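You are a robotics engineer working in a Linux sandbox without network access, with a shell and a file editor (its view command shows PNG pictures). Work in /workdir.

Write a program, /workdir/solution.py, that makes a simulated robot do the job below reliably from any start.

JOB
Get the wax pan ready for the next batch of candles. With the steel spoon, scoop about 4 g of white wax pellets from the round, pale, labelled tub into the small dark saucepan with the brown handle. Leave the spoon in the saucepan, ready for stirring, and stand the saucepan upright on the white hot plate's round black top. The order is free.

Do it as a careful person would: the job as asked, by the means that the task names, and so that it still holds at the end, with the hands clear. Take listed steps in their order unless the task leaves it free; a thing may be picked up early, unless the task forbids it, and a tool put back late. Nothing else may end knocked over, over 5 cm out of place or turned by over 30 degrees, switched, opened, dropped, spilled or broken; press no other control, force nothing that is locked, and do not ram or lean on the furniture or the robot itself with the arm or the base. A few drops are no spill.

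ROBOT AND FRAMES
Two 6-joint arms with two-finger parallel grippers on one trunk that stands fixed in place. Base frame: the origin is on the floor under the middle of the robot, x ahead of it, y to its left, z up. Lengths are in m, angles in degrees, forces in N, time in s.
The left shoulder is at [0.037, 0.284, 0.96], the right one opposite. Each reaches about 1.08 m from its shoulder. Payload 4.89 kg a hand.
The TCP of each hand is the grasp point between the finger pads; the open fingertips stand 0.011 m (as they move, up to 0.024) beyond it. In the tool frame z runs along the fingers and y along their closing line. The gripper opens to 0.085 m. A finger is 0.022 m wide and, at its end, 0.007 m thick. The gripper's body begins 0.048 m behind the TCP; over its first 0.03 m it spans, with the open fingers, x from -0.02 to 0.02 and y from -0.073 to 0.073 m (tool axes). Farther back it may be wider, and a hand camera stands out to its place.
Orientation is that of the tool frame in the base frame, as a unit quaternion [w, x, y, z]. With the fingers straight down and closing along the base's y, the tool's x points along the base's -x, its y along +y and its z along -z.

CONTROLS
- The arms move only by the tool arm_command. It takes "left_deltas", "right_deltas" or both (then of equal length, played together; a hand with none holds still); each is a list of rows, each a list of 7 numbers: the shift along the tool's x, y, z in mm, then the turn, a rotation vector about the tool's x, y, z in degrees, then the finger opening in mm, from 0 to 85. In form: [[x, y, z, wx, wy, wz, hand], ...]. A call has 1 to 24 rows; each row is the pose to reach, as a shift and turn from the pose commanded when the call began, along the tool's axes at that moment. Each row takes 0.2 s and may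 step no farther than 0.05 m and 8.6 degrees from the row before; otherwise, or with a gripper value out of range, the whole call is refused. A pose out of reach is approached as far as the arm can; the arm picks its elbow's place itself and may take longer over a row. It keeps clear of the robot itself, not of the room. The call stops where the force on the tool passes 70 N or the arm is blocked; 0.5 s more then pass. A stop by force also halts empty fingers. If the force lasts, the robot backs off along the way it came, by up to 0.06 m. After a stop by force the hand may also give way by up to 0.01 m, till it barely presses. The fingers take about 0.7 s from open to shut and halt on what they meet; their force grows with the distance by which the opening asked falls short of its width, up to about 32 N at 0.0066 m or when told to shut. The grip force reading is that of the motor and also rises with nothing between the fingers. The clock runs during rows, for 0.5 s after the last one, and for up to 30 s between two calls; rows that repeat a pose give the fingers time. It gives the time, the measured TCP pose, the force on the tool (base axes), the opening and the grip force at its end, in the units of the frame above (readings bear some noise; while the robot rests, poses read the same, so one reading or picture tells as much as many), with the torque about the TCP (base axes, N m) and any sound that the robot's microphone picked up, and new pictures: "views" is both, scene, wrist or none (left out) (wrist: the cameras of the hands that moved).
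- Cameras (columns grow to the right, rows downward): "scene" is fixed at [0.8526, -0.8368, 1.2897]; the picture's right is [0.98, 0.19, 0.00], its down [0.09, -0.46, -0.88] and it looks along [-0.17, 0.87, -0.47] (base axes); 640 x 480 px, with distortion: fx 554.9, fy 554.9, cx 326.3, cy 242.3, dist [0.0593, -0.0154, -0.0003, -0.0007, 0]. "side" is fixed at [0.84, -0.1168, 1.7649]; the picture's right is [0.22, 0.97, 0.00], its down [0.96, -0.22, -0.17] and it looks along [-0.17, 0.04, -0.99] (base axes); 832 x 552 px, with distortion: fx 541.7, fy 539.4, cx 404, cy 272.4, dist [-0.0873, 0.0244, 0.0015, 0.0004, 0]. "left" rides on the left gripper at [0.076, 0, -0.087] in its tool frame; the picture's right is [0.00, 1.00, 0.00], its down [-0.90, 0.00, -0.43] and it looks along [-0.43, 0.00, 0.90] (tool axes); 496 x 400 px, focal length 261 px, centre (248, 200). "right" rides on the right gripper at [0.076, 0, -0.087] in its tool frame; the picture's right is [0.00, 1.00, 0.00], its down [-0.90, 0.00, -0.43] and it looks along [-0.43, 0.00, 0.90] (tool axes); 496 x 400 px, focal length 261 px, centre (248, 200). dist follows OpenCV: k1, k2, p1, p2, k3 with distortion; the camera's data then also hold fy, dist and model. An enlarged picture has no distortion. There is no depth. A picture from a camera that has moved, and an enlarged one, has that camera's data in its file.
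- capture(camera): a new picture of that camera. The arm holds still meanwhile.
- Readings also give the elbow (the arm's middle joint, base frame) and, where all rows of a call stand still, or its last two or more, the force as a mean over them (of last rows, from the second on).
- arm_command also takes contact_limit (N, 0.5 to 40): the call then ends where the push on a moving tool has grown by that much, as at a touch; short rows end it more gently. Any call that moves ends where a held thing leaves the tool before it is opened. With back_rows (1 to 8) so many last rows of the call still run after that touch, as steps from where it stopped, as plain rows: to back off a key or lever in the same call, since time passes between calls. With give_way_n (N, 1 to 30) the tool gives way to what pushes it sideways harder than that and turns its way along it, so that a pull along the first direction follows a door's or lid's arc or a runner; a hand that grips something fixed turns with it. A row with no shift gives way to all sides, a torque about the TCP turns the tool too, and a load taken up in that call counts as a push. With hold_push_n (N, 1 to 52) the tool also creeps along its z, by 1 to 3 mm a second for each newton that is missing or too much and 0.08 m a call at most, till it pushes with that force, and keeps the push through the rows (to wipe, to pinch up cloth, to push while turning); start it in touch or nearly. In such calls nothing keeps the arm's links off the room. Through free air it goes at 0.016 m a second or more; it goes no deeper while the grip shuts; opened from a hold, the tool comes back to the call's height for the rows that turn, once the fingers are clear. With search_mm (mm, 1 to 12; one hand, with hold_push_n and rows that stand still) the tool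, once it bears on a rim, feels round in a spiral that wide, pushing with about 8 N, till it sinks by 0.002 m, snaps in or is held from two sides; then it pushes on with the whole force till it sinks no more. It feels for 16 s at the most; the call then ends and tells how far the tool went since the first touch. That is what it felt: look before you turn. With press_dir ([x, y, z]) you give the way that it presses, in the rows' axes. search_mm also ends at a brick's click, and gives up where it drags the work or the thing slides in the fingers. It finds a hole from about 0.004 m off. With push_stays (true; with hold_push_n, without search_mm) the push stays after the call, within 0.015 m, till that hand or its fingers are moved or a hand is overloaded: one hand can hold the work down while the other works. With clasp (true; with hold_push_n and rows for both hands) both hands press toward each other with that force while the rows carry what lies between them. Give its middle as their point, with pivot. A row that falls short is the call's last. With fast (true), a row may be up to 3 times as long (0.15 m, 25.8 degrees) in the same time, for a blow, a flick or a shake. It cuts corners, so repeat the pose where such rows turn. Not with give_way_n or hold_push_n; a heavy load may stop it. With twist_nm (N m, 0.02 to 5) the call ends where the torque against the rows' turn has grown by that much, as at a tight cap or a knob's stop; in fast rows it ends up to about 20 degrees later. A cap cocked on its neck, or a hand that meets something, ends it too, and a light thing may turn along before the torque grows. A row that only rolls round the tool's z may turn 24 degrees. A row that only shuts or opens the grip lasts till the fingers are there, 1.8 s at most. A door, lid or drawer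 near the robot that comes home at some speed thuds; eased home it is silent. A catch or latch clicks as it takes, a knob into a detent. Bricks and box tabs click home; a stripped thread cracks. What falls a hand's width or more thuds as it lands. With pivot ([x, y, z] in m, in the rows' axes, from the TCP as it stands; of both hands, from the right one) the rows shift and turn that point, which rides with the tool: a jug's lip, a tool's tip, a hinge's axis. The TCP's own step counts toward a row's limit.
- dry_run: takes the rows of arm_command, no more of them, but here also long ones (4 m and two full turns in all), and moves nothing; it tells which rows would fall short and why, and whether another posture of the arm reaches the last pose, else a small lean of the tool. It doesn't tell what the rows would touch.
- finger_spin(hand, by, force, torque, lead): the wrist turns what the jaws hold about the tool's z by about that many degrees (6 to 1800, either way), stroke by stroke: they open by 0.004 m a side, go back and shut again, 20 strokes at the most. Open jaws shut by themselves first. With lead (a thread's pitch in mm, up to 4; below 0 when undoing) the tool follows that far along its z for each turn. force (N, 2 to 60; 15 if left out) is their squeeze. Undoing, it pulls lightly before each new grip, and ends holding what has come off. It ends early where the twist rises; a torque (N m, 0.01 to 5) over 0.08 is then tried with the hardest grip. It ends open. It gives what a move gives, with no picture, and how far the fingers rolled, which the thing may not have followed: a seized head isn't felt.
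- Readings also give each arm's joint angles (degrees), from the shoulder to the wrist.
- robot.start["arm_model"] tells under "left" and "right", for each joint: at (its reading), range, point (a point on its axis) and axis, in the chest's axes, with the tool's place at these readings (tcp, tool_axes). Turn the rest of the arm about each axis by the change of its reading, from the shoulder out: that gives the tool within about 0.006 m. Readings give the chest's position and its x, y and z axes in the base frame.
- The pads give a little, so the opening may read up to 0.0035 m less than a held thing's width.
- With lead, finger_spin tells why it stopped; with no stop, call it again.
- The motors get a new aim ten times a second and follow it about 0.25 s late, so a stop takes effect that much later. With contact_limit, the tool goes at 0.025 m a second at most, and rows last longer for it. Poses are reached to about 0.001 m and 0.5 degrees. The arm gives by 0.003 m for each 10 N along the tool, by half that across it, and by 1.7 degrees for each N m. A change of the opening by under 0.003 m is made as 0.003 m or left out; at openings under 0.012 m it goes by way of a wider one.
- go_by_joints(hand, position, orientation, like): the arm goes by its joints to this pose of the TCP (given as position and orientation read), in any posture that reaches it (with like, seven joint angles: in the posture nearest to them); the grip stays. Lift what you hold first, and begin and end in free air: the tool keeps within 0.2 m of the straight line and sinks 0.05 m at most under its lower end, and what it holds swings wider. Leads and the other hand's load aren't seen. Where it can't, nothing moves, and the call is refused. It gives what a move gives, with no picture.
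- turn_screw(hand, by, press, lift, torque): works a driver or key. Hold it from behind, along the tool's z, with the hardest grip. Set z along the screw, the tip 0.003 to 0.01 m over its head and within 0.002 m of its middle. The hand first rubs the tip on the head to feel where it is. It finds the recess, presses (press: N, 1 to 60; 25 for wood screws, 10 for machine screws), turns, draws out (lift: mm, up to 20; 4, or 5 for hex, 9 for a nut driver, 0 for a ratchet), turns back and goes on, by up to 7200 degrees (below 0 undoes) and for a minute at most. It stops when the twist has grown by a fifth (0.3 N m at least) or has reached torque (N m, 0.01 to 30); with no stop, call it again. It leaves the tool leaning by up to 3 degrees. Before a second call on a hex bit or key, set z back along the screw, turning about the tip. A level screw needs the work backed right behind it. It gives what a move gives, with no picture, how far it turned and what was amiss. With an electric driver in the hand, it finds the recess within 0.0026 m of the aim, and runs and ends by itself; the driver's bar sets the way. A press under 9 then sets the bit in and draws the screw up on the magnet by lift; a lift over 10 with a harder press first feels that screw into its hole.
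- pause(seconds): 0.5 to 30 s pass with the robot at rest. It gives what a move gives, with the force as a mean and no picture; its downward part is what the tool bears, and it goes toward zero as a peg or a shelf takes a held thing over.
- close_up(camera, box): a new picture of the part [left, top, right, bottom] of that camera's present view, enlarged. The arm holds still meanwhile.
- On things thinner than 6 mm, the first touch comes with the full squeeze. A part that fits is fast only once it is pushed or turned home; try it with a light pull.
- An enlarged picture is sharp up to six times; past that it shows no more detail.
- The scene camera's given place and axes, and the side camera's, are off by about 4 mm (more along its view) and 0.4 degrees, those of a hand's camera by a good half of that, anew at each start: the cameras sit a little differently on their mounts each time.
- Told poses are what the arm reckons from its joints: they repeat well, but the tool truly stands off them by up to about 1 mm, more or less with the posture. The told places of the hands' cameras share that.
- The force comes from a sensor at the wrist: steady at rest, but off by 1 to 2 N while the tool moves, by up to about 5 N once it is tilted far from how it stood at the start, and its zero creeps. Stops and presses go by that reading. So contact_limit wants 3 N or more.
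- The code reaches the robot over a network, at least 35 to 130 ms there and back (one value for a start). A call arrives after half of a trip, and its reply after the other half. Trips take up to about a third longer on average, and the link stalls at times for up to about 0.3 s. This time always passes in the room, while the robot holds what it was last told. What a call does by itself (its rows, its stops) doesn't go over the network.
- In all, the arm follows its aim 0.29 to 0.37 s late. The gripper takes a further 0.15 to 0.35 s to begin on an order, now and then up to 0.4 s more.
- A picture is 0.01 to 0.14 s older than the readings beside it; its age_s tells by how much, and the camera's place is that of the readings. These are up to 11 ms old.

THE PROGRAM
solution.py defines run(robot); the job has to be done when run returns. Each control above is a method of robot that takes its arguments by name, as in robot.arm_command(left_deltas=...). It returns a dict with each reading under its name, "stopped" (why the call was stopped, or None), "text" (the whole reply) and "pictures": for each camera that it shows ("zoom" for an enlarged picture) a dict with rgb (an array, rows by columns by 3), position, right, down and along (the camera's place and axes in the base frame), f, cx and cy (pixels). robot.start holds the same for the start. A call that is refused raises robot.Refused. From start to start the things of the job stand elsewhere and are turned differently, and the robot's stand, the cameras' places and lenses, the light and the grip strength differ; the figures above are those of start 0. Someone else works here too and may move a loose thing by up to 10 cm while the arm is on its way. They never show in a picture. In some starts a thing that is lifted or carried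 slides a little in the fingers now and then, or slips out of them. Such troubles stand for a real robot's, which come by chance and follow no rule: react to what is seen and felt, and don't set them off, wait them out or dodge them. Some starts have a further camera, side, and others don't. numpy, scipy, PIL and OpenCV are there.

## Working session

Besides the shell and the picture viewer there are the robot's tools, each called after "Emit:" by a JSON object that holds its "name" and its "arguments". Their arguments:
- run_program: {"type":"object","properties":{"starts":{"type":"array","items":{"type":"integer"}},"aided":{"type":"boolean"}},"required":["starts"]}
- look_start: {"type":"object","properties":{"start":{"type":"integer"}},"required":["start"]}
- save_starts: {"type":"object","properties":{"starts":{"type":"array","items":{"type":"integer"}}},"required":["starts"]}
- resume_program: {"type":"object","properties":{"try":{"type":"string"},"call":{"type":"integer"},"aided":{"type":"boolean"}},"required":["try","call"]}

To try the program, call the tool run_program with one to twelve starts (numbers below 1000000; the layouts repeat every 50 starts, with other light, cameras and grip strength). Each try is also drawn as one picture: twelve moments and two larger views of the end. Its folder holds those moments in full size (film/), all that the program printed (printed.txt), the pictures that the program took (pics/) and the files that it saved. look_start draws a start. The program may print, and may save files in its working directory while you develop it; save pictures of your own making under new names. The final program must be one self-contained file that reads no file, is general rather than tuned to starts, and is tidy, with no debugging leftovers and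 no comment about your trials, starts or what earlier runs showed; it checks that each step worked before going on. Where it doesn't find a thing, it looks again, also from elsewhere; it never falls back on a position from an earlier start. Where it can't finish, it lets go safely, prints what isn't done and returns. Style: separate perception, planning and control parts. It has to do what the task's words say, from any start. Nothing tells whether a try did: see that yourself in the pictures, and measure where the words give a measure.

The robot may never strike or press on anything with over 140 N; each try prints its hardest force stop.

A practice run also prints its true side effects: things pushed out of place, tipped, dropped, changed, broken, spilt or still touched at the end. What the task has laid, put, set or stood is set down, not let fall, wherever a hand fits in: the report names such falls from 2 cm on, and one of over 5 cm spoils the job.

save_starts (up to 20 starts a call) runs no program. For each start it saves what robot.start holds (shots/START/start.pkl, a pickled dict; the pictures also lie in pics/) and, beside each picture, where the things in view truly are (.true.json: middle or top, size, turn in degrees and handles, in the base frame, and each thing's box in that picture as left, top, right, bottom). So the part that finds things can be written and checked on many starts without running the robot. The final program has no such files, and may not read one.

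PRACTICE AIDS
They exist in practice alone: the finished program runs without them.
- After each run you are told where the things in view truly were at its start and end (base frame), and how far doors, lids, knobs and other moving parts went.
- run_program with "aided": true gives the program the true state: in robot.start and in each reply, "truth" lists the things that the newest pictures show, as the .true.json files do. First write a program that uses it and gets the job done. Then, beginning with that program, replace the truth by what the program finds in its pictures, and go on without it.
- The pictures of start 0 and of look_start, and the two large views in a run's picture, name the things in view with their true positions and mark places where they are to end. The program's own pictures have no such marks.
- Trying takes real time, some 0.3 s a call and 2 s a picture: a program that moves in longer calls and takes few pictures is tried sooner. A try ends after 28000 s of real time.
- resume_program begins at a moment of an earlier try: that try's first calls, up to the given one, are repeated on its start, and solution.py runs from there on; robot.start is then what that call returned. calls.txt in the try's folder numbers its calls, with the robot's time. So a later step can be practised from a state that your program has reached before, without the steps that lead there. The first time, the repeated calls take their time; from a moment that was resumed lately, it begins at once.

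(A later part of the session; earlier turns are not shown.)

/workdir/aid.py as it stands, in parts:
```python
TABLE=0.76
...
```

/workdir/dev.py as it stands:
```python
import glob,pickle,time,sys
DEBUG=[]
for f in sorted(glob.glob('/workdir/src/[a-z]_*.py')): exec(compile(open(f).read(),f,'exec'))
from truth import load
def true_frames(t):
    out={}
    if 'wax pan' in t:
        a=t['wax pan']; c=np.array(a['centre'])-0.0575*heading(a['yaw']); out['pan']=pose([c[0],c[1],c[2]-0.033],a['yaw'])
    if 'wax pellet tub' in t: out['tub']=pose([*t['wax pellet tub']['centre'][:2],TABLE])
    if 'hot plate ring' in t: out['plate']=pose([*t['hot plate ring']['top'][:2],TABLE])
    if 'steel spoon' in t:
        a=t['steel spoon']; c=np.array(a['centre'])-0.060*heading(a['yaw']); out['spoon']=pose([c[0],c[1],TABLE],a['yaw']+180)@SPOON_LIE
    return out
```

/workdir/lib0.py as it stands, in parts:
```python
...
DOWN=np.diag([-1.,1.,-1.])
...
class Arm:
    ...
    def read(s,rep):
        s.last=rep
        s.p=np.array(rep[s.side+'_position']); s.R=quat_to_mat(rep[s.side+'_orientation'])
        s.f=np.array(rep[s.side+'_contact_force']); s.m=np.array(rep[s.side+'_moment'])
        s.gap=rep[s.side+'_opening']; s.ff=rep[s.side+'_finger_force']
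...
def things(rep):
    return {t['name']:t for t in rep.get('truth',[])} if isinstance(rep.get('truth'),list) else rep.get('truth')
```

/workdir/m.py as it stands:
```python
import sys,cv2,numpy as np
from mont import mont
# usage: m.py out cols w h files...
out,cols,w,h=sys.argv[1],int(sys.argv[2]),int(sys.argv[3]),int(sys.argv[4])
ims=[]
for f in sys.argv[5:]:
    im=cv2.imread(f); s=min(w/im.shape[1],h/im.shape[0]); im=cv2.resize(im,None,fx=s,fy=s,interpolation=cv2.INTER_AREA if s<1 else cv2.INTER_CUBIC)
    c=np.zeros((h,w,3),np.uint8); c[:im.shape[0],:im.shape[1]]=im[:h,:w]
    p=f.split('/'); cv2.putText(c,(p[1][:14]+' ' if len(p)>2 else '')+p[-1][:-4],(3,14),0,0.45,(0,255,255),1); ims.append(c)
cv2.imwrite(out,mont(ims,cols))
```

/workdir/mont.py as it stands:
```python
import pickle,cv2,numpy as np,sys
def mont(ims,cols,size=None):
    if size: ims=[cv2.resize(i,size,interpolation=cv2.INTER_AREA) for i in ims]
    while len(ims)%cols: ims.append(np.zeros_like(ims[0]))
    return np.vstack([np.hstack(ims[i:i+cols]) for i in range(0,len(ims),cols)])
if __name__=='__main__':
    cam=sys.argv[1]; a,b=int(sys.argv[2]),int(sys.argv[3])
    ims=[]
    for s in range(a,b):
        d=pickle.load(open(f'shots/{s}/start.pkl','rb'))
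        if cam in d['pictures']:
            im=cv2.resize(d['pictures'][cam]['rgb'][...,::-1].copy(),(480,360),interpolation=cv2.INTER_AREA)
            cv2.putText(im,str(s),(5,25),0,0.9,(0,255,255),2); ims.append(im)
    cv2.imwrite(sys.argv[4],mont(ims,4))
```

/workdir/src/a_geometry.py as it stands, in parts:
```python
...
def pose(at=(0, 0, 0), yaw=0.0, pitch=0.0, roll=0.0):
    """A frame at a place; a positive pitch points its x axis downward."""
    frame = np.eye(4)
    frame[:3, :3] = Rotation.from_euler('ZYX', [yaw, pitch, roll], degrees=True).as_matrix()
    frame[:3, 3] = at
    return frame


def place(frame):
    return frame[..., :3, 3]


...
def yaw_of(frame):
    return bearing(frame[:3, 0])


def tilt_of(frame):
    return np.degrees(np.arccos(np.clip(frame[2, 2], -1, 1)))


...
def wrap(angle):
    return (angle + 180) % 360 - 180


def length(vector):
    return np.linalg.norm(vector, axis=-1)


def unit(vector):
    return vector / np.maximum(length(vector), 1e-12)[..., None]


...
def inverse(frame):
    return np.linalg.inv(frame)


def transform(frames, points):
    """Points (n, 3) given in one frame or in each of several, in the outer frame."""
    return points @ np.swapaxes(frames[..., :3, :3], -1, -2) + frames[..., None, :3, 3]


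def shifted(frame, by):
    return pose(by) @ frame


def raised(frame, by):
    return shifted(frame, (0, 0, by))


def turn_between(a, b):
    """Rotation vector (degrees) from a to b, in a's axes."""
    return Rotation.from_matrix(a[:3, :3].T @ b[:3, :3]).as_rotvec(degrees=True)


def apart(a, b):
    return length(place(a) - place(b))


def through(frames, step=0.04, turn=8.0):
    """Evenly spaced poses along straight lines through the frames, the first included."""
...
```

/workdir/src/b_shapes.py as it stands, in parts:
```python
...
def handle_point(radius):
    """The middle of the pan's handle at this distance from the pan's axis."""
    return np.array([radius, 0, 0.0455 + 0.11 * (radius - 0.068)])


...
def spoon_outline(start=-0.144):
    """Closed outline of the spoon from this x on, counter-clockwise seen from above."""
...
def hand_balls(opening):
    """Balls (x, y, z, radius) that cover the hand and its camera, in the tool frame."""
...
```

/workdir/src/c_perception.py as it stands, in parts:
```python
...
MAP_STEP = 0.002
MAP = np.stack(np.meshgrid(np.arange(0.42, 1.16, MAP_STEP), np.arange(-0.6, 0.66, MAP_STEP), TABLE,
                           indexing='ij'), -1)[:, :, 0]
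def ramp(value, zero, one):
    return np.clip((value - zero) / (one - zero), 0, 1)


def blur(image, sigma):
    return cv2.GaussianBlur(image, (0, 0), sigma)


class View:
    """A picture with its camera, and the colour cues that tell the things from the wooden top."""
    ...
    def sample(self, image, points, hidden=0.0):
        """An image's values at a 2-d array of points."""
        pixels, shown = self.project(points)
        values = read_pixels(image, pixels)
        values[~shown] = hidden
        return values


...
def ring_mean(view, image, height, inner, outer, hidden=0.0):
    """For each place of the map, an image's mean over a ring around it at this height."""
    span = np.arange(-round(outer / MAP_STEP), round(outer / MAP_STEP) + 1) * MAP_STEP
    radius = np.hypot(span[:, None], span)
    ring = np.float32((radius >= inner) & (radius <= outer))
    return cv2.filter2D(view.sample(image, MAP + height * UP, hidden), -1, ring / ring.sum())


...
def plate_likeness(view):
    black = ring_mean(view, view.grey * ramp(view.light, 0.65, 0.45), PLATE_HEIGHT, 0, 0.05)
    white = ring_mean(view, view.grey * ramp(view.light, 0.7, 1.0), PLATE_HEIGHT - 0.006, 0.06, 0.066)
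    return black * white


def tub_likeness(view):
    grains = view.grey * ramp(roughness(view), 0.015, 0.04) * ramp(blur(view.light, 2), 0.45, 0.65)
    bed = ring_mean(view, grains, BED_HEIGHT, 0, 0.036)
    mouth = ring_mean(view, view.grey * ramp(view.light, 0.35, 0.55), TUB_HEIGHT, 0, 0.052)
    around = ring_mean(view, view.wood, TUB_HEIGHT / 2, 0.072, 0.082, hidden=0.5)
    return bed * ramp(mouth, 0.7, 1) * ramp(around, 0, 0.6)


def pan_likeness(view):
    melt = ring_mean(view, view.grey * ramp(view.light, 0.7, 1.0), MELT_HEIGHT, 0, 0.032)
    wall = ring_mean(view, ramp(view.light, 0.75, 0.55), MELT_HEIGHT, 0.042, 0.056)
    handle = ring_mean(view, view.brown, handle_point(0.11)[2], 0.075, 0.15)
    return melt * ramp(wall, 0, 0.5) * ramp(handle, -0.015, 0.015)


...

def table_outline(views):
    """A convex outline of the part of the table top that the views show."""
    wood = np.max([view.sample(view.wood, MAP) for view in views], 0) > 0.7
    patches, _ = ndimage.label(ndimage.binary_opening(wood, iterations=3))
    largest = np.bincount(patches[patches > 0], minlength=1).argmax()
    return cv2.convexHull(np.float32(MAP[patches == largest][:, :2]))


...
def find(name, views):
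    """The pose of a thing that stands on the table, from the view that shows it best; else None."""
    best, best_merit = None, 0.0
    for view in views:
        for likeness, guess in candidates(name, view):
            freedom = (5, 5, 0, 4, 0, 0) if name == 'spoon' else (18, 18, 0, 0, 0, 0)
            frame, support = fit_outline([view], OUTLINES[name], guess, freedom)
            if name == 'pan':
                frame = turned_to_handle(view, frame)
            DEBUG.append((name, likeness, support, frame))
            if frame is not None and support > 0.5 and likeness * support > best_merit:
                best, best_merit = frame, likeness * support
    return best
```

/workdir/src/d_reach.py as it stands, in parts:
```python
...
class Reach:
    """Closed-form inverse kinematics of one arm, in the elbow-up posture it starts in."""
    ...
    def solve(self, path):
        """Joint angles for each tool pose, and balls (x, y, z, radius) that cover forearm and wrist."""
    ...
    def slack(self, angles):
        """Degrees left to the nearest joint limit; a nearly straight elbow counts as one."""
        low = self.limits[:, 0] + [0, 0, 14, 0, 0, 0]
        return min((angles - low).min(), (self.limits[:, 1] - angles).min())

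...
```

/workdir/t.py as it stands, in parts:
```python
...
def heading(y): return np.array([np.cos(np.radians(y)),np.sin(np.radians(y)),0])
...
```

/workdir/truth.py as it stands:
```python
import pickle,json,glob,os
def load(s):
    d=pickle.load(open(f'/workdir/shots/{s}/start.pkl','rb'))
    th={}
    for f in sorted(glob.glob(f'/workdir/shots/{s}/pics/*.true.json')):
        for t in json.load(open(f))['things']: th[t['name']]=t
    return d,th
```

```bash
cd /workdir; python - <<'EOF'
s=open('src/c_perception.py').read()
a=s.index('def pan_likeness'); b=s.index('def table_outline')
s=s[:a]+'''def turned_means(cues, patches, step):
    """Best product, over all yaws, of each cue's mean on its patch (a polygon), and that yaw."""
    best, best_yaw = np.zeros(MAP.shape[:2]), np.zeros(MAP.shape[:2])
    for yaw in range(0, 360, step):
        score = 1.0
        for cue, patch in zip(cues, patches):
            kernel = np.zeros((161, 161), np.float32)
            corners = transform(pose(yaw=yaw), patch)[:, 1::-1] / MAP_STEP + 80
            cv2.fillPoly(kernel, [np.int32(np.round(corners))], 1)
            score = score * cv2.filter2D(cue, -1, kernel / kernel.sum())
        best_yaw[score > best] = yaw
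        best = np.maximum(best, score)
    return best, best_yaw


def strip(x0, x1, y0, y1):
    return np.array([(x0, y0, 0), (x1, y0, 0), (x1, y1, 0), (x0, y1, 0)])


def pan_likeness(view):
    melt = ring_mean(view, view.grey * ramp(view.light, 0.7, 1.0), MELT_HEIGHT, 0, 0.03)
    wall = ring_mean(view, ramp(view.light, 0.75, 0.55), MELT_HEIGHT, 0.042, 0.056)
    level = MAP + handle_point(0.11)[2] * UP
    brown, other = view.sample(view.brown, level, 0.5), 1 - view.sample(view.brown, level)
    patches = [strip(0.075, 0.145, *across) for across in ((-0.005, 0.005), (0.016, 0.024), (-0.024, -0.016))]
    handle, yaws = turned_means([brown, other, other], patches, 6)
    return ramp(melt, 0.4, 0.9) * ramp(wall, 0, 0.4) * ramp(handle, 0.15, 0.65), yaws


def spoon_likeness(view):
    level = MAP + place(SPOON_LIE)
    steel, wood = view.sample(view.grey, level), view.sample(view.wood, level, hidden=0.5)
    patches = [spoon_outline(-0.025) * 0.9, strip(-0.125, -0.025, -0.003, 0.003),
               strip(-0.12, -0.03, 0.012, 0.018), strip(-0.12, -0.03, -0.018, -0.012)]
    return turned_means([steel, steel, wood, wood], patches, 3)


LIKENESS = {'tub': tub_likeness, 'pan': pan_likeness, 'plate': plate_likeness, 'spoon': spoon_likeness}


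def candidates(name, view):
    """The few likeliest poses of a thing in a view, best first."""
    score, yaws = LIKENESS[name](view)
    score = blur(score, 1)
    for _ in range(3):
        peak = np.unravel_index(score.argmax(), score.shape)
        if score[peak] < 0.4:
            return
        spot = pose(MAP[peak], 0 if yaws is None else yaws[peak])
        yield score[peak], spot @ SPOON_LIE if name == 'spoon' else spot
        score[length(MAP - MAP[peak]) < 0.02] = 0


'''+s[b:]
s=s.replace("return black * white\n","return black * white, None\n").replace("return bed * ramp(mouth, 0.7, 1) * ramp(around, 0, 0.6)\n","return bed * ramp(mouth, 0.7, 1) * ramp(around, 0, 0.6), None\n")
s=s.replace("freedom = (5, 5, 0, 4, 0, 0) if","freedom = (12, 12, 0, 4, 0, 0) if")
open('src/c_perception.py','w').write(s)
EOF
cat > src/e_planning.py <<'EOF'
SPOON_OPENING, PAN_OPENING, WIDE_OPEN = 0.026, 0.045, 0.085
OTHER = {'left': 'right', 'right': 'left'}

# Upright cylinders (x, y, radius, height) that cover each thing, in its own frame.
SOLIDS = {
    'tub': [(0, 0, 0.056, TUB_HEIGHT)],
    'pan': [(0, 0, 0.05, PAN_HEIGHT)] + [(x, 0, 0.014, 0.066) for x in np.arange(0.06, 0.17, 0.02)],
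    'plate': [(0, 0, 0.105, PLATE_HEIGHT)],
    'spoon': [(0, 0, 0.024, 0.002)] + [(-x, 0, 0.011, 0.004) for x in np.arange(0.035, 0.15, 0.015)],
}

# Ways of the spoon's tip: distance past the vessel's middle, height over the table, pitch.
STROKE = [(-0.005, 0.04, 60), (0.005, 0.012, 58), (0.038, 0.013, 43), (0.041, 0.03, 33), (0.042, 0.05, 23),
          (0.042, 0.085, 5), (0.03, 0.11, 0)]
POUR = [(0.022, 0.11, 0), (0.02, 0.078, 10), (0.012, 0.064, 35), (0, 0.056, 60), (-0.008, 0.054, 90),
        (-0.02, 0.056, 115)]
LAY = [(0.025, 0.11, 20), (0.03, 0.07, 38), (0.033, 0.012, 38), (0.033, 0.007, 33)]


def solids_of(name, frames):
    """A thing's cylinders (x, y, radius, top) in the base frame, for one pose or several."""
    shape = np.array(SOLIDS[name])
    tops = transform(frames, shape[:, [0, 1, 3]])
    radii = np.broadcast_to(shape[:, 2], tops.shape[:-1])
    return np.stack([tops[..., 0], tops[..., 1], radii, tops[..., 2]], -1).reshape(-1, 4)


def plan_gap(a, b):
    """The least distance between two sets of cylinders, seen from above."""
    return (length(a[:, None, :2] - b[:, :2]) - a[:, None, 2] - b[:, 2]).min()


def spoon_grip(at=-0.086, lean=32.0, roll=0.0):
    """The tool in the spoon's frame: leaning back over the handle, the pads' lowest corner under it."""
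    corner = (at - 0.005, 0, np.interp(at, SPOON_EDGE[:, 0], SPOON_EDGE[:, 2]) - 0.005)
    return pose(corner, roll=roll) @ pose(pitch=-lean, roll=180) @ pose((0.011 * np.sign(lean), 0, -0.0235))


def sliding_grip(lean, flipped):
    """The tool in the pan's frame, pinching the handle from above."""
    return pose(handle_point(0.1) + 0.004 * UP, pitch=lean) @ DOWN @ pose(yaw=180 * flipped)


CARRYING_GRIP = pose(handle_point(0.084), pitch=60) @ DOWN @ pose((0, 0, -0.002))


def tip_frames(vessel, yaws, way):
    """Poses of the spoon's tip along a way through a tub or pan."""
    return [pose(place(vessel) + out * heading(yaw) + height * UP, yaw, pitch)
            for (out, height, pitch), yaw in zip(way, np.broadcast_to(yaws, len(way)))]


def camera_poses(eye, target, slopes):
    """Tool poses, all round the line of sight, that show the target at these slopes in the picture."""
    sight = unit(target - eye)
    for slope, roll in product(slopes, range(0, 360, 15)):
        aim = Rotation.align_vectors([sight], [unit(np.r_[slope, 1] @ CAMERA_AXES)])[0]
        frame = pose(eye)
        frame[:3, :3] = (Rotation.from_rotvec(sight * roll, degrees=True) * aim).as_matrix()
        yield frame @ inverse(CAMERA)


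class Planner:
    """Chooses grips and paths that the arms reach and that keep clear of the things and of each other."""

    def __init__(self, start, things):
        self.reach = {side: Reach(start, side) for side in OTHER}
        self.things = things
        self.table = None
        self.spoon_hold = spoon_grip()

    # ---- Clearance ---------------------------------------------------------

    def solids(self, *skipped):
        return np.concatenate([np.array([[9.0, 9.0, 0, 0]])] + [
            solids_of(name, frame) for name, frame in self.things.items() if name not in skipped])

    def on_table(self, point):
        return cv2.pointPolygonTest(self.table, (float(point[0]), float(point[1])), True)

    def balls(self, side, path, opening):
        hand = hand_balls(opening)
        radii = np.broadcast_to(hand[:, 3:], (len(path), len(hand), 1))
        placed = np.concatenate([transform(path, hand[:, :3]), radii], -1)
        return np.concatenate([placed, self.reach[side].solve(path)[1]], 1).reshape(-1, 4)

    def clearance(self, side, path, opening, *skipped, other=None):
        """The least distance of the arm from what it must not touch; -1 if it doesn't reach."""
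        path, reach = np.asarray(path), self.reach[side]
        if reach.slack(reach.solve(path)[0]) < 4:
            return -1.0
        balls, solids = self.balls(side, path, opening), self.solids(*skipped)
        aside = np.maximum(length(balls[:, None, :2] - solids[:, :2]) - solids[:, 2], 0)
        above = np.maximum(balls[:, None, 2] - solids[:, 3], 0)
        bulky = balls[balls[:, 3] > 0.014]
        gaps = [np.hypot(aside, above) - balls[:, 3:], bulky[:, 2] - bulky[:, 3] - TABLE]
        if other is not None:
            others = self.balls(OTHER[side], other[None], PAN_OPENING)
            gaps.append(length(balls[:, None, :3] - others[:, :3]) - balls[:, 3:] - others[:, 3] - 0.02)
        return min(gap.min() for gap in gaps)

    def clear(self, *args, margin=0.008, **options):
        return self.clearance(*args, **options) >= margin

    # ---- Moves through free air --------------------------------------------

    def transit(self, side, a, b, opening, other, level=False):
        """A clear path from a to b, over the things if need be; level keeps a held spoon from swaying."""
        reach = self.reach[side]
        join = (lambda p, q: through([p, q], 0.025, 6)) if level else reach.swing
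        margin = min(0.025, *(self.clearance(side, [end], opening, other=other) - 0.004 for end in (a, b)))
        for height, pull in product((0, 0.2, 0.27, 0.34), (0, 0.15, 0.3)):
            tops = [raised(end, max(0, TABLE + height - end[2, 3])) for end in (a, b)]
            inner = [shifted(top, pull * (reach.base - place(top)) * (1, 1, 0)) for top in tops]
            stops = [a, tops[0], *inner, tops[1], b]
            legs = [join(p, q)[1:] for p, q in zip(stops, stops[1:]) if not np.allclose(p, q)]
            path = np.concatenate([a[None], *legs])
            if self.clear(side, path, opening, other=other, margin=max(margin, -0.02)):
                return path
        return None

    def rest(self, side, now):
        """A pose out of the way on the arm's own side, with the wrist rolled as it is now."""
        reach = self.reach[side]
        spot = reach.base + (0.48, 0, 0.12)
        roll = np.clip(reach.solve(now[None])[0][0, 5], -140, 140)
        options = [pose(spot, yaw) @ DOWN for yaw in range(0, 360, 10)]
        return min(options, key=lambda frame: abs(reach.solve(frame[None])[0][0, 5] - roll))

    def survey_poses(self, side):
        """High poses from which a hand's camera sees the table, in pairs for its near and far part."""
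        out = np.sign(self.reach[side].base[1])
        eyes = [(0.72, 0.19 * out, 1.26), (0.66, 0.38 * out, 1.2), (0.66, 0.02 * out, 1.2)]
        return [[pose(eye, pitch=pitch) @ DOWN @ inverse(CAMERA) for pitch in (12, -10)] for eye in eyes]

    def viewpoint(self, side, target, near, other):
        """A pose that looks down on the target, with little wrist roll from the pose near."""
        reach, options = self.reach[side], []
        roll = reach.solve(near[None])[0][0, 5]
        for back in (0, 0.06, 0.12, 0.18, 0.24):
            eye = target + 0.28 * UP + back * unit((reach.base - target) * (1, 1, 0))
            options += [(back + abs(reach.solve(frame[None])[0][0, 5] - roll) / 600, frame)
                        for frame in camera_poses(eye, target, [(0, -0.33)])]
        return first(frame for frame in cheapest(options)
                     if self.clear(side, [frame], WIDE_OPEN, other=other, margin=0.02))

    # ---- The spoon ---------------------------------------------------------

    def spoon_pick(self, spoon, grips):
        """The first of the grips that can come down on the spoon."""
        return first(grip for grip in grips if self.clear(
            'right', through([raised(spoon @ grip, 0.08), spoon @ grip], 0.01), SPOON_OPENING, 'spoon', margin=0.004))

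    def working_grip(self, spoon):
        return self.spoon_pick(spoon, [spoon_grip(lean=lean) for lean in (32, 38, 26)])

    def shifting_grip(self, spoon):
        places = product((0, 7, 13), (-0.06, -0.045, -0.075, -0.09), (32, 15, -15, -32, 45))
        return self.spoon_pick(spoon, [spoon_grip(at, lean, roll) for roll, at, lean in places])

    def spoon_spot(self, near):
        """A free place on the table where the spoon can be laid down and taken with the working grip."""
        spots = [pose((x, y, TABLE), yaw) @ SPOON_LIE for x, y, yaw in product(
            np.arange(0.55, self.things['plate'][0, 3] - 0.07, 0.02), np.arange(-0.35, 0.2, 0.03), (90, 60, 120))]
        return first(
            spot for spot in sorted(spots, key=lambda spot: apart(spot, near) + abs(yaw_of(spot) - 90) / 300)
            if min(map(self.on_table, solids_of('spoon', spot))) > 0.035
            and plan_gap(solids_of('spoon', spot), self.solids('spoon')) > 0.025
            and all(self.working_grip(shifted(spot, (off, 0, 0))) is not None for off in (-0.012, 0.012))
            and self.spoon_pick(spot, [self.spoon_hold]) is not None)

    def by_tip(self, frames, step=0.01, turn=5.0):
        """The tool's path that takes the held spoon's tip through the frames."""
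        return through(frames, step, turn) @ inverse(SPOON_TIP) @ self.spoon_hold

    def over(self, vessel, yaw):
        """The tool's pose with the spoon level above a vessel, whose rim its camera then sees."""
        return pose(place(vessel) + 0.025 * heading(yaw) + 0.145 * UP, yaw) @ self.spoon_hold

    def scoop(self, yaw, lift=0.0):
        """The way down into the tub and the stroke through the pellets, lifted for a smaller load."""
        tub = self.things['tub']
        stroke = [(out, max(height, STROKE[1][1] + lift), pitch) for out, height, pitch in STROKE]
        down = [STROKE[-1], (stroke[0][0], 0.09, stroke[0][2]), stroke[0]]
        return (self.by_tip(tip_frames(tub, yaw, down), 0.015, 8),
                self.by_tip(tip_frames(tub, yaw, stroke), 0.005, 3))

    def shed(self, yaw, pitch):
        """A tilt over the tub that lets part of the load slide back."""
        way = [(0.025, 0.11, 0), (0.015, 0.08, 30), (0.01, 0.07, pitch)]
        return self.by_tip(tip_frames(self.things['tub'], yaw, way + way[-2::-1]))

    def scoop_yaw(self, used, drift):
        """A direction through fresh pellets that doesn't push the tub farther the way it has drifted."""
        def cost(yaw):
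            stale = sum(max(0, 1 - abs(yaw - old) / 70) for old in used)
            return stale + drift @ heading(yaw) / 0.03 + abs(yaw - 120) / 300

        return first(yaw for yaw in sorted(range(15, 181, 15), key=cost) if self.clear(
            'right', [self.over(self.things['tub'], yaw), *np.concatenate(self.scoop(yaw))], 0.01, 'tub'))

    def pour(self, pan, yaw, swivel):
        """The path that tips the spoon past upright over the pan, swivelling so that the arm reaches."""
        yaws = yaw + swivel * ramp(np.array(POUR)[:, 2], 30, 90)
        return self.by_tip(tip_frames(pan, yaws, POUR))

    def pour_yaws(self, pan, margin=0.008):
        return first(yaws for yaws in product((90, 75, 105, 60, 45, 30), (45, 60, 75, 30, 90, 105, 120, 135))
                     if self.clear('right', [self.over(pan, yaws[0]), *self.pour(pan, *yaws)], 0.01,
                                   'pan', 'spoon', margin=margin))

    def lay(self, pan, yaw):
        """The path that stands the spoon in the pan against its rim, and the hand's way back."""
        path = self.by_tip(tip_frames(pan, yaw, LAY), 0.008, 4)
        return path, through([path[-1], path[-1] @ pose((0, 0, -0.08))], 0.02)

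    def lay_yaw(self, pan, margin=0.008):
        """A direction that leaves the spoon's handle well away from the pan's."""
        yaws = [yaw for yaw in (75, 90, 60, 105, 45, 30, 120) if abs(wrap(yaw - yaw_of(pan))) < 100]
        return first(yaw for yaw in yaws if self.clear(
            'right', [self.over(pan, yaw), *np.concatenate(self.lay(pan, yaw))], SPOON_OPENING,
            'pan', 'spoon', margin=margin))

    def inspection(self):
        """Where to hold the spoon over bare table, and three poses of the left hand that look at it."""
        solids, tub = self.solids(), place(self.things['tub'])

        def cost(spot):
            bare = min(plan_gap(np.array([[*spot[:2], 0, 0], [spot[0], spot[1] - 0.06, 0, 0]]), solids),
                       self.on_table(spot), 0.075)
            return length(spot - tub) - 6 * bare

        spots = [np.array([x, y, TABLE + 0.125]) for x, y in product(
            np.arange(0.54, 0.86, 0.02), np.arange(-0.3, 0.2, 0.02))]
        for spot in sorted(spots, key=cost):
            hand = pose(spot, 90) @ self.spoon_hold
            eyes = self.clear('right', [hand], 0.01, margin=0.02) and self.inspecting_poses(spot, hand)
            if eyes:
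                return hand, eyes
        return None

    def inspecting_poses(self, spot, other):
        reach = self.reach['left']
        middles = camera_poses(spot + (0, 0.025, 0.2), spot, [(0, -0.33), (0.3, -0.33), (-0.3, -0.33)])
        options = [(abs(reach.solve(middle[None])[0][0, 5]), [shifted(middle, (x, 0, 0)) for x in (-0.035, 0, 0.035)])
                   for middle in middles]
        return first(row for row in cheapest(options) if self.clear('left', row, WIDE_OPEN, other=other))

    # ---- The pan -----------------------------------------------------------

    def carry_yaw(self, pan, margin=0.008):
        """The handle's direction on the hot plate, if the left hand can carry the pan there."""
        return first(yaw for yaw in sorted(range(70, 250, 5), key=lambda yaw: abs(wrap(yaw - yaw_of(pan))))
                     if self.clear('left', through(self.carry(pan, yaw), 0.04) @ CARRYING_GRIP, PAN_OPENING,
                                   'pan', 'spoon', margin=margin))

    def carry(self, pan, yaw):
        """The pan's poses: where it stands, lifted, above the hot plate and on it."""
        goal = pose(place(self.things['plate']) + PLATE_HEIGHT * UP, yaw)
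        return [pan, raised(pan, goal[2, 3] + 0.025 - pan[2, 3]), raised(goal, 0.025), goal]

    def pan_fits(self, pan, filled, play=0.0):
        """Whether the remaining steps can be done with the pan here, or up to play off it."""
        for off in {(0, 0, 0), (play, play, 0), (play, -play, 0)}:
            moved = shifted(pan, off)
            if self.carry_yaw(moved) is None:
                return False
            if not filled and (self.lay_yaw(moved) is None or self.pour_yaws(moved) is None):
                return False
        return True

    def pan_slide(self, sides, filled):
        """Hand, grip and the pan's path along the table to a place where the rest can be done."""
        pan, plate = self.things['pan'], place(self.things['plate'])
        goals = [pose((x, y, TABLE), yaw) for x, y, yaw in product(
            np.arange(0.56, plate[0] - 0.16, 0.025), np.arange(-0.1, 0.3, 0.025), (95, 110, 125))]
        others = self.solids('pan', 'spoon')
        for goal in sorted(goals, key=lambda goal: apart(goal, pan) + abs(yaw_of(goal) - 110) / 400):
            if (self.on_table(place(goal)) > 0.08 and plan_gap(solids_of('pan', goal), others) > 0.05
                    and self.pan_fits(goal, filled, play=0.02)):
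                slide = self.slide_to(goal, sides, filled)
                if slide:
                    return slide
        return None

    def slide_to(self, goal, sides, filled):
        pan = self.things['pan']
        others = self.solids('pan', *['spoon'] * filled)
        room = min(0.025, plan_gap(solids_of('pan', pan), others) - 0.002)
        edge = min(0.065, self.on_table(place(pan)) - 0.002)
        short = wrap(yaw_of(goal) - yaw_of(pan))
        turntables = [place(pan), place(goal)] + [
            place(pan) + far * heading(way) for far in (0.05, 0.1, 0.16) for way in range(0, 360, 45)]
        for spot, turn in product(turntables, (short, short - np.copysign(360, short))):
            turning = [pose(spot, yaw_of(pan) + share * turn) for share in np.linspace(0, 1, 4)]
            path = through([pan, *turning, goal], 0.01, 5)
            if self.on_table(spot) < edge or plan_gap(solids_of('pan', path), others) < room:
                continue
            for lean, side, flipped in product((0, 20, -20), sides, (False, True)):
                grip = sliding_grip(lean, flipped)
                hand = [raised(pan @ grip, 0.08), *(path @ grip), raised(goal @ grip, 0.08)]
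                if self.clear(side, hand, PAN_OPENING, 'pan', 'spoon'):
                    return side, grip, path
        return None


def first(options):
    return next(iter(options), None)


def cheapest(options):
    """The second parts of (cost, option) pairs, by rising cost."""
    return [option for _, option in sorted(options, key=lambda pair: pair[0])]


EOF
cat > t_plan.py <<'EOF'
from dev import *
def fake_table(t):
    h=t['hot plate ring']; F=pose(h['top'],h['yaw']+90)
    return cv2.convexHull(np.float32(transform(F,np.array([(-.365,-.385,0),(-.365,.8,0),(.2,.8,0),(.2,-.385,0)]))[:,:2]))
if __name__=='__main__':
  for s in range(int(sys.argv[1]),int(sys.argv[2])):
    d,t=load(s); T=true_frames(t); P=Planner(d,T); P.table=fake_table(t); t0=time.time(); o=[s]
    if P.pan_fits(T['pan'],False,0.012): o.append('stay')
    else:
        sl=P.pan_slide(('left','right'),False)
        if sl is None: print(s,'NO SLIDE'); continue
        o.append((sl[0][0],len(sl[2]),place(sl[2][-1])[:2].round(2).tolist(),round(yaw_of(sl[2][-1])))); T['pan']=sl[2][-1]
    g=P.working_grip(T['spoon'])
    if g is None:
        g=P.shifting_grip(T['spoon'])
        if g is None: o.append('NOGRIP')
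        else:
            P.spoon_hold=g; sp=P.spoon_spot(T['spoon']); o.append(('shift',None if sp is None else (place(sp)-place(T['spoon']))[:2].round(2).tolist())); P.spoon_hold=spoon_grip()
    else: o.append(round(180-tilt_of(g)))
    del T['spoon']
    y=[]
    for k in range(3): y.append(P.scoop_yaw(y,np.zeros(3)))
    i=P.inspection()
    o+=[y,P.pour_yaws(T['pan']),P.lay_yaw(T['pan']),P.carry_yaw(T['pan']),i and (place(i[0]@inverse(P.spoon_hold))[:2].round(2).tolist(),round(P.reach['left'].solve(np.array(i[1]))[0][0,5])),round(time.time()-t0,1)]
    print(*o)
EOF
python t_plan.py 0 20 > tmp/a.txt 2>&1 & python t_plan.py 20 40 > tmp/b.txt 2>&1; wait; cat tmp/a.txt tmp/b.txt
```

```text
0 stay 32 [120, 45, 135] (90, 60) 75 95 ([0.82, -0.16], -118) 0.1
1 stay 32 [120, 45, 135] (90, 75) 75 120 ([0.64, -0.24], -67) 0.1
2 ('l', 27, [0.69, -0.0], 110) ('shift', [-0.09, 0.06]) [120, 45, 180] (90, 60) 75 110 ([0.62, -0.14], -56) 0.3
3 stay 32 [120, 45, 180] (90, 75) 75 90 ([0.74, -0.28], -127) 0.1
4 ('l', 22, [0.61, 0.25], 110) 32 [120, 45, 180] (90, 75) 75 110 ([0.74, -0.24], -109) 0.1
5 ('l', 25, [0.74, 0.12], 110) 32 [120, 45, 150] (90, 75) 75 110 ([0.76, -0.14], -72) 0.1
6 ('l', 37, [0.66, 0.2], 110) 32 [120, 45, 180] (90, 75) 75 110 ([0.76, -0.14], -72) 0.3
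7 ('l', 20, [0.71, 0.15], 110) 32 [120, 45, 150] (90, 75) 75 110 ([0.78, -0.12], -85) 0.3
8 stay 32 [120, 45, 150] (90, 60) 75 95 ([0.84, -0.14], -132) 0.1
9 stay 32 [120, 45, 180] (90, 75) 75 95 ([0.74, -0.14], -72) 0.1
10 stay ('shift', [-0.02, -0.04]) [120, 45, 135] (90, 60) 75 115 ([0.66, -0.1], -52) 0.1
11 stay 32 [120, 45, 180] (90, 60) 75 90 ([0.78, -0.22], -123) 0.1
12 ('l', 32, [0.74, 0.12], 110) 32 [120, 45, 180] (90, 75) 75 110 ([0.82, -0.18], -135) 0.6
13 stay 32 [120, 45, 180] (90, 75) 75 85 ([0.72, -0.28], -112) 0.1
14 NO SLIDE
15 stay ('shift', [-0.09, 0.12]) [120, 45, 150] (90, 75) 75 90 ([0.68, -0.1], -52) 0.1
16 ('l', 38, [0.71, 0.05], 110) 32 [120, 45, 180] (90, 60) 75 110 ([0.8, -0.22], -154) 0.2
17 stay ('shift', [-0.1, 0.07]) [120, 45, 135] (90, 75) 75 90 ([0.76, 0.08], -37) 0.1
18 ('l', 34, [0.71, 0.15], 110) 32 [120, 45, 180] (90, 75) 75 110 ([0.74, -0.26], -126) 0.1
19 ('l', 48, [0.71, 0.12], 110) 32 [120, 45, 150] (90, 75) 75 110 ([0.8, -0.22], -138) 0.2
20 ('l', 22, [0.71, 0.15], 110) 32 [120, 45, 105] (90, 75) 75 110 ([0.74, -0.02], -48) 0.4
21 stay 32 [120, 45, 180] (90, 60) 75 90 ([0.8, -0.2], -121) 0.2
22 ('l', 12, [0.66, 0.2], 110) 32 [120, 45, 165] (90, 75) 75 110 ([0.84, -0.16], -133) 0.3
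23 ('l', 26, [0.64, 0.22], 110) 32 [120, 45, 165] (90, 75) 75 110 ([0.68, -0.08], -50) 0.1
24 ('l', 45, [0.74, 0.12], 110) 32 [120, 45, 150] (90, 75) 75 110 ([0.84, -0.16], -133) 0.1
25 ('l', 26, [0.64, 0.22], 110) 32 [120, 45, 165] (90, 75) 75 110 ([0.82, -0.12], -100) 0.3
26 ('l', 43, [0.71, 0.1], 110) 32 [120, 45, 165] (90, 75) 75 110 ([0.84, -0.16], -149) 0.4
27 ('l', 25, [0.69, 0.17], 110) 32 [120, 45, 165] (90, 75) 75 110 ([0.84, -0.16], -133) 0.4
28 stay ('shift', [-0.0, -0.08]) [120, 45, 135] (90, 60) 75 90 ([0.68, -0.26], -82) 0.1
29 ('l', 50, [0.71, 0.15], 110) 32 [120, 60, 120] (90, 75) 75 110 ([0.82, -0.18], -135) 0.3
30 ('l', 39, [0.69, 0.12], 110) ('shift', [-0.1, 0.14]) [120, 45, 105] (90, 75) 75 110 ([0.7, -0.24], -95) 0.1
31 ('l', 31, [0.71, 0.15], 110) 32 [120, 75, 120] (90, 75) 75 110 ([0.74, -0.18], -90) 0.3
32 ('l', 28, [0.66, 0.2], 110) 32 [120, 45, 180] (90, 75) 75 110 ([0.8, -0.22], -154) 0.3
33 ('l', 31, [0.71, 0.07], 110) 32 [120, 45, 15] (90, 60) 75 110 ([0.66, -0.3], -100) 0.1
34 ('l', 29, [0.66, 0.2], 110) ('shift', [-0.21, -0.05]) [120, 45, 135] (90, 75) 75 110 ([0.72, -0.2], -77) 0.4
35 ('l', 48, [0.71, 0.02], 110) 32 [120, 45, 150] (90, 60) 75 110 ([0.84, -0.12], -115) 0.1
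36 ('l', 42, [0.71, 0.1], 110) 32 [120, 45, 180] (90, 75) 75 110 ([0.74, -0.28], -127) 0.1
37 ('l', 40, [0.64, 0.02], 110) 32 [120, 45, 180] (90, 75) 75 110 ([0.78, -0.24], -140) 0.2
38 ('l', 22, [0.66, 0.2], 110) 32 [120, 45, 165] (90, 75) 75 110 ([0.8, -0.2], -121) 0.1
39 ('l', 47, [0.74, 0.12], 110) 32 [120, 45, 180] (90, 75) 75 110 ([0.78, -0.24], -140) 0.6
```

```bash
cd /workdir; cat > t.py <<'EOF'
from t_plan import *
d,t=load(14); T=true_frames(t); P=Planner(d,T); P.table=fake_table(t)
for x in np.arange(0.66,0.84,0.025):
    print(round(x,3),' '.join(('P' if P.pour_yaws(g) else '-')+('L' if P.lay_yaw(g) else '-')+('C' if P.carry_yaw(g) else '-')+('g' if plan_gap(solids_of('pan',g),P.solids('pan','spoon'))>0.05 else '-') +('t' if P.on_table(place(g))>0.08 else '-') for g in [pose((x,y,TABLE),110) for y in np.arange(0.08,0.36,0.025)]))
g=pose((0.74,0.15,TABLE),110); R=P.reach['right']
for ys in ((90,45),(90,60),(90,75),(90,105),(60,90),(60,120),(30,135)):
    p=P.pour(g,*ys); a,b=R.solve(p); print(ys,a.min(0).round(),a.max(0).round(),'at',a[:,2].argmin(),len(a),round(P.clearance('right',p,0.01,'pan','spoon'),3),b[-1,1:3,:3].round(2).tolist())
EOF
python t.py
```

```text
0.66 PLC-- PLC-- PLCg- PLCg- PLCg- PLCg- PLCg- PLCg- --Cg- --Cg- --Cg- --Cg-
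0.685 P-C-- PLC-- PLC-- PLCg- PLCg- PLCg- PLCg- --Cg- --Cg- --Cg- --Cg- --Cg-
0.71 P-C-- PLC-- PLC-- PLCg- PLCg- PLCg- --Cg- --Cg- --Cg- --Cg- --Cg- --Cg-
0.735 P-C-t PLC-t PLC-t PLCgt PLCgt --Cgt --Cgt --Cgt --Cg- --Cg- --Cg- --Cg-
0.76 PLC-t PLC-t PLCgt -LCgt --Cgt --Cgt --Cgt --Cgt --Cgt --Cgt --Cgt --Cgt
0.785 PLC-t PLC-t -LCgt --Cgt --Cgt --Cgt --Cgt --Cgt --Cgt --Cgt --Cgt --Cgt
0.81 -LC-t --Cgt --Cgt --Cgt --Cgt --Cgt --Cgt --Cgt --Cgt --Cgt --Cgt --Cgt
0.835 --Cgt --Cgt --Cgt --Cgt --Cgt --Cgt --Cgt --Cgt --Cgt --Cgt --Cgt --Cgt
(90, 45) [17. 46.  0. 52. 60. 91.] [ 50.  87.  72. 128. 171. 125.] at 16 32 -1.0 [[0.48, 0.29, 1.0], [0.59, 0.21, 1.0]]
(90, 60) [17. 46.  9. 78. 60. 34.] [ 50.  79.  72. 173. 168. 113.] at 18 34 -1.0 [[0.45, 0.25, 0.86], [0.56, 0.16, 0.86]]
(90, 75) [17. 46. 21. 87. 60. 13.] [ 48.  73.  72. 202. 152. 111.] at 18 35 0.029 [[0.44, 0.21, 0.85], [0.54, 0.12, 0.85]]
(90, 105) [17. 46. 30. 93. 60.  3.] [ 39.  62.  83. 226. 120. 111.] at 17 40 0.026 [[0.45, 0.07, 0.85], [0.53, -0.04, 0.85]]
(60, 90) [22. 39.  0. 65. 71. 34.] [ 50.  79.  89. 173. 168. 147.] at 17 37 -1.0 [[0.45, 0.25, 0.86], [0.56, 0.16, 0.86]]
(60, 120) [22. 39.  9. 78. 71.  7.] [ 44.  72.  89. 216. 134. 147.] at 22 43 -1.0 [[0.44, 0.14, 0.85], [0.53, 0.04, 0.85]]
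(30, 135) [  31.   39.    0.   62.   90. -347.] [  48.   77.   91.  202.  152. -178.] at 19 45 -1.0 [[0.44, 0.21, 0.85], [0.54, 0.12, 0.85]]
```

```bash
cd /workdir; python - <<'EOF'
s=open('src/e_planning.py').read()
a=s.index("        goals = [pose((x, y, TABLE), yaw) for x, y, yaw in product(\n            np.arange(0.56"); b=s.index("    def slide_to")
s=s[:a]+'''        goals = [pose((x, y, TABLE), yaw) for x, y, yaw in product(
            np.arange(0.56, plate[0] - 0.14, 0.02), np.arange(-0.12, 0.3, 0.02), (95, 110, 125))]
        goals.sort(key=lambda goal: apart(goal, pan) + abs(yaw_of(goal) - 110) / 400)
        others = self.solids('pan', *['spoon'] * filled)
        for play, goal in product((0.02, 0.01, 0.004), goals):
            if (self.on_table(place(goal)) > 0.06 + play and plan_gap(solids_of('pan', goal), others) > 0.03 + play
                    and self.pan_fits(goal, filled, play)):
                slide = self.slide_to(goal, sides, filled)
                if slide:
                    return slide
        return None

'''+s[b:]
s=s.replace('''        for off in {(0, 0, 0), (play, play, 0), (play, -play, 0)}:
            moved = shifted(pan, off)
            if self.carry_yaw(moved) is None:
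                return False
            if not filled and (self.lay_yaw(moved) is None or self.pour_yaws(moved) is None):
                return False
''','''        for off in ((play, play, 0), (play, -play, 0), (0, 0, 0)):
            moved = shifted(pan, off)
            if not filled and (self.lay_yaw(moved) is None or self.pour_yaws(moved) is None):
                return False
            if self.carry_yaw(moved) is None:
                return False
''')
s=s.replace("product((90, 75, 105, 60, 45, 30), (45, 60, 75, 30, 90, 105, 120, 135))","product((90, 70, 110), (60, 75, 45, 90, 105, 120))")
open('src/e_planning.py','w').write(s)
EOF
cat > src/f_control.py <<'EOF'
# =============================================================================
# Control
# =============================================================================

class Stuck(Exception):
    """The job can't go on."""


class Slipped(Exception):
    """The thing in a hand has left it."""


class Arm:
    """One arm: follows paths of tool poses and takes pictures with its camera."""

    def __init__(self, robot, side):
        self.robot, self.side = robot, side
        self.picture = robot.start['pictures'][side]
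        self.holding = None
        self.read(robot.start)
        self.opening = min(self.gap, WIDE_OPEN)

    def read(self, reply):
        self.pose = pose(reply[self.side + '_position'])
        self.pose[:3, :3] = Rotation.from_quat(np.roll(reply[self.side + '_orientation'], -1)).as_matrix()
        self.gap = reply[self.side + '_opening']

    def send(self, frames, **options):
        """One call that takes the tool through the frames. Returns why it was stopped, if it was."""
        rows = [np.r_[1000 * place(inverse(self.pose) @ frame), turn_between(self.pose, frame),
                      1000 * self.opening].tolist() for frame in frames]
        reply = self.robot.arm_command(**{self.side + '_deltas': rows}, **options)
        self.read(reply)
        if self.holding and (self.gap < 0.004 or 'left the tool' in str(reply['stopped'])):
            lost, self.holding = self.holding, None
            raise Slipped(lost)
        return reply['stopped']

    def follow(self, path, **options):
        """Run a path. Returns False if a touch ended it, which contact_limit has to allow."""
        path = list(path)
        if len(path) > 1 and self.is_at(path[0]):
            path.pop(0)
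        while path:
            lead = list(through([self.pose, path[0]], 0.049, 8.5)[1:])
            frames, path = (lead + path[1:])[:24], (lead + path[1:])[24:]
            stopped = self.send(frames, **options)
            if stopped and 'contact_limit' in options:
                return False
            if stopped or not self.is_at(frames[-1], 0.012, 4):
                raise Stuck(f'the {self.side} arm was held up ({stopped or "it fell short"})')
        return True

    def is_at(self, frame, distance=0.002, angle=1.0):
        return apart(self.pose, frame) < distance and length(turn_between(self.pose, frame)) < angle

    def straight(self, goal, step=0.03, turn=8.0, **options):
        return self.follow(through([self.pose, goal], step, turn), **options)

    def feel(self, goal, force=4.0):
        """Go slowly toward the goal. Returns whether a touch ended the move."""
        return not self.straight(goal, 0.003, contact_limit=force)

    def grip(self, opening):
        self.opening, self.holding = opening, None
        self.send([self.pose] * 2)

    def look(self):
        return View(self.robot.capture(camera=self.side)['pictures'][self.side])

    def close_up(self, point, width):
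        """An enlarged picture that is this wide at the point."""
        x, y, depth = CAMERA_AXES @ transform(inverse(self.pose @ CAMERA), point[None])[0]
        size = np.array(self.picture['rgb'].shape[1::-1])
        half = size / size[0] * min(self.picture['f'] * width / depth, size[0]) / 2
        middle = np.array([x, y]) * self.picture['f'] / depth + (self.picture['cx'], self.picture['cy'])
        middle = np.clip(middle, half, size - half)
        box = np.r_[middle - half, middle + half].astype(int).tolist()
        return View(self.robot.close_up(camera=self.side, box=box)['pictures']['zoom'])


EOF
cat > devrun.py <<'EOF'

# ---- development wrapper
import pickle, traceback
DEBUG=[]; LOG=[]; PICS=[]; TRUE={}
def log(*a): LOG.append(' '.join(str(np.round(x,4).tolist()) if isinstance(x,(np.ndarray,float)) else str(x) for x in a))
def true_frames(t):
    out={}
    if 'wax pan' in t:
        a=t['wax pan']; c=np.array(a['centre'])-0.0575*heading(a['yaw']); out['pan']=pose([c[0],c[1],c[2]-0.033],a['yaw'])
    if 'wax pellet tub' in t: out['tub']=pose([*t['wax pellet tub']['centre'][:2],TABLE])
    if 'hot plate ring' in t: out['plate']=pose([*t['hot plate ring']['top'][:2],TABLE])
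    if 'steel spoon' in t:
        a=t['steel spoon']; c=np.array(a['centre'])-0.060*heading(a['yaw']); out['spoon']=pose([c[0],c[1],TABLE],a['yaw']+180)@SPOON_LIE
    return out
class Spy:
    def __init__(s,robot):
        s.r=robot; s.start=robot.start; s.Refused=robot.Refused; s.n=0; s.note(robot.start)
    def note(s,rep):
        now={t['name']:t for t in rep.get('truth',[]) if t['name'] in ('wax pan','wax pellet tub','hot plate ring','steel spoon')}
        TRUE.update(now)
        for c,p in rep.get('pictures',{}).items():
            q=dict(p); q['rgb']=cv2.imencode('.png',p['rgb'])[1]; PICS.append(dict(call=s.n,cam=c,pic=q,truth=dict(TRUE)))
    def __getattr__(s,name):
        def call(**kw):
            rep=getattr(s.r,name)(**kw); s.n+=1; s.note(rep); s.last=rep
            extra=[l for l in rep['text'].split('\n') if l and not l.startswith(('left_','right_','chest','clock','pictures','picture','truth','saved'))]
            if name=='arm_command' and extra: log('   [%d t=%s]'%(s.n,rep.get('clock')),' | '.join(extra)[:260])
            return rep
        return call
def run(robot):
    spy=Spy(robot); globals()['SPY']=spy
    try: main(spy)
    except Exception: log(traceback.format_exc()); print('CRASH',traceback.format_exc()[-200:])
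    finally:
        open('log.txt','w').write('\n'.join(LOG)+'\n'); pickle.dump(PICS,open('pics.pkl','wb'))
EOF
cat > p2.py <<'EOF'
def main(robot):
    T=true_frames(TRUE); P=Planner(robot.start,T)
    A={s:Arm(robot,s) for s in OTHER}; L,R=A['left'],A['right']
    def go(a,goal,level=False): a.follow(P.transit(a.side,a.pose,goal,a.opening,A[OTHER[a.side]].pose,level))
    views=[]
    for a in (L,R):
        for f in P.survey_poses(a.side)[0]: go(a,f); views.append(a.look())
    P.table=table_outline(views)
    g=P.working_grip(T['spoon']); goal=T['spoon']@g
    R.opening=SPOON_OPENING
    go(R,raised(goal,0.09)); R.look(); goal=true_frames(TRUE)['spoon']@g
    R.straight(raised(goal,0.014)); R.feel(raised(goal,-0.006),3.5); log('touch',place(R.pose)-place(goal))
    R.straight(raised(goal,R.pose[2,3]-goal[2,3]+0.001)); R.grip(0); log('gap',R.gap); R.holding='spoon'
    R.straight(raised(R.pose,0.1),0.015); del T['spoon']
    hand,eyes=P.inspection(); go(R,hand,True); log('hand',hand, 'eyes',np.array(eyes))
    B=place(hand@inverse(g))
    for e in eyes: go(L,e); L.close_up(B-[0,0.017,0],0.115)
    log(TRUE['steel spoon'], SPY.last.get('truth'))
    go(L,P.rest('left',L.pose))
EOF
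cat src/[a-f]_*.py devrun.py p2.py > solution.py; python t_plan.py 14 15
```

```text
14 ('l', 16, [0.72, 0.16], 110) 32 [120, 45, 150] (90, 75) 75 110 ([0.76, -0.14], -72) 1.0
```

Emit:
{"name": "run_program", "arguments": {"starts": [1,4], "aided": true}}

```text
start 1: the program ran to its end; ended at 0 s after 0 calls; force stops 0; side effects: none; picture: runs/019_start1/film.png
truly, at the start (base frame, m): steel spoon middle [0.835, -0.109, 0.769], turned -89.0 degrees; wax pellet tub middle [0.767, -0.27, 0.798], turned -172.0 degrees; wax pan middle [0.635, 0.223, 0.793], turned 3.0 degrees; hot plate ring top [0.905, 0.047, 0.826], turned -90.0 degrees
truly, at the end (base frame, m): steel spoon middle [0.835, -0.109, 0.769], turned -89.0 degrees; wax pellet tub middle [0.767, -0.27, 0.798], turned -172.0 degrees; wax pan middle [0.635, 0.223, 0.793], turned 3.0 degrees; hot plate ring top [0.905, 0.047, 0.826], turned -90.0 degrees
CRASH              ~~~~~~~~^^^^^^^^^^^^^^^^^^^^^^^^^^^^^^^^^^^^^^^^^^^^^^^^^^^^^^^^^^^^^^^^^^^^^
  File "solution.py", line 857, in follow
    path = list(path)
TypeError: 'NoneType' object is not iterable

start 4: the program ran to its end; ended at 0 s after 0 calls; force stops 0; side effects: none; picture: runs/019_start4/film.png
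truly, at the start (base frame, m): steel spoon middle [0.837, -0.093, 0.769], turned -86.0 degrees; wax pellet tub middle [0.608, -0.304, 0.798], turned -87.0 degrees; wax pan middle [0.686, 0.322, 0.793], turned 47.0 degrees; hot plate ring top [0.897, 0.067, 0.826], turned -86.0 degrees; hot plate knob middle [0.811, 0.033, 0.792], turned to 0.0 degrees (shut 0.0, open 240.0)
truly, at the end (base frame, m): steel spoon middle [0.837, -0.093, 0.769], turned -86.0 degrees; wax pellet tub middle [0.608, -0.304, 0.798], turned -87.0 degrees; wax pan middle [0.686, 0.322, 0.793], turned 47.0 degrees; hot plate ring top [0.897, 0.067, 0.826], turned -86.0 degrees; hot plate knob middle [0.811, 0.033, 0.792], turned to 0.0 degrees (shut 0.0, open 240.0)
truly, parts that move: hot plate knob turns from 0 (shut) to 240 (open) degrees: 0 at the start, 0 to 0 on the way, 0 at the end
CRASH              ~~~~~~~~^^^^^^^^^^^^^^^^^^^^^^^^^^^^^^^^^^^^^^^^^^^^^^^^^^^^^^^^^^^^^^^^^^^^^
  File "solution.py", line 857, in follow
    path = list(path)
TypeError: 'NoneType' object is not iterable
```

```bash
cd /workdir; cut -c1-600 runs/019_start1/log.txt; tail -1 runs/019_start*/calls.txt; python m.py tmp/m.png 3 560 452 runs/019_start*/pics/*zoom.png
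```

```text
Traceback (most recent call last):
  File "solution.py", line 929, in run
    try: main(spy)
         ~~~~^^^^^
  File "solution.py", line 939, in main
    for f in P.survey_poses(a.side)[0]: go(a,f); views.append(a.look())
                                        ~~^^^^^
  File "solution.py", line 936, in go
    def go(a,goal,level=False): a.follow(P.transit(a.side,a.pose,goal,a.opening,A[OTHER[a.side]].pose,level))
                                ~~~~~~~~^^^^^^^^^^^^^^^^^^^^^^^^^^^^^^^^^^^^^^^^^^^^^^^^^^^^^^^^^^^^^^^^^^^^^
  File "solution.py", line 857, in follow
    path = list(path)
TypeError: 'NoneType' object is not iterable
tail: cannot open 'runs/019_start*/calls.txt' for reading: No such file or directory
[ WARN:0@0.007] global loadsave.cpp:275 findDecoder imread_('runs/019_start*/pics/*zoom.png'): can't open/read file: check file path/integrity
Traceback (most recent call last):
  File "/workdir/m.py", line 7, in <module>
    im=cv2.imread(f); s=min(w/im.shape[1],h/im.shape[0]); im=cv2.resize(im,None,fx=s,fy=s,interpolation=cv2.INTER_AREA if s<1 else cv2.INTER_CUBIC)
                              ^^^^^^^^
AttributeError: 'NoneType' object has no attribute 'shape'
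```

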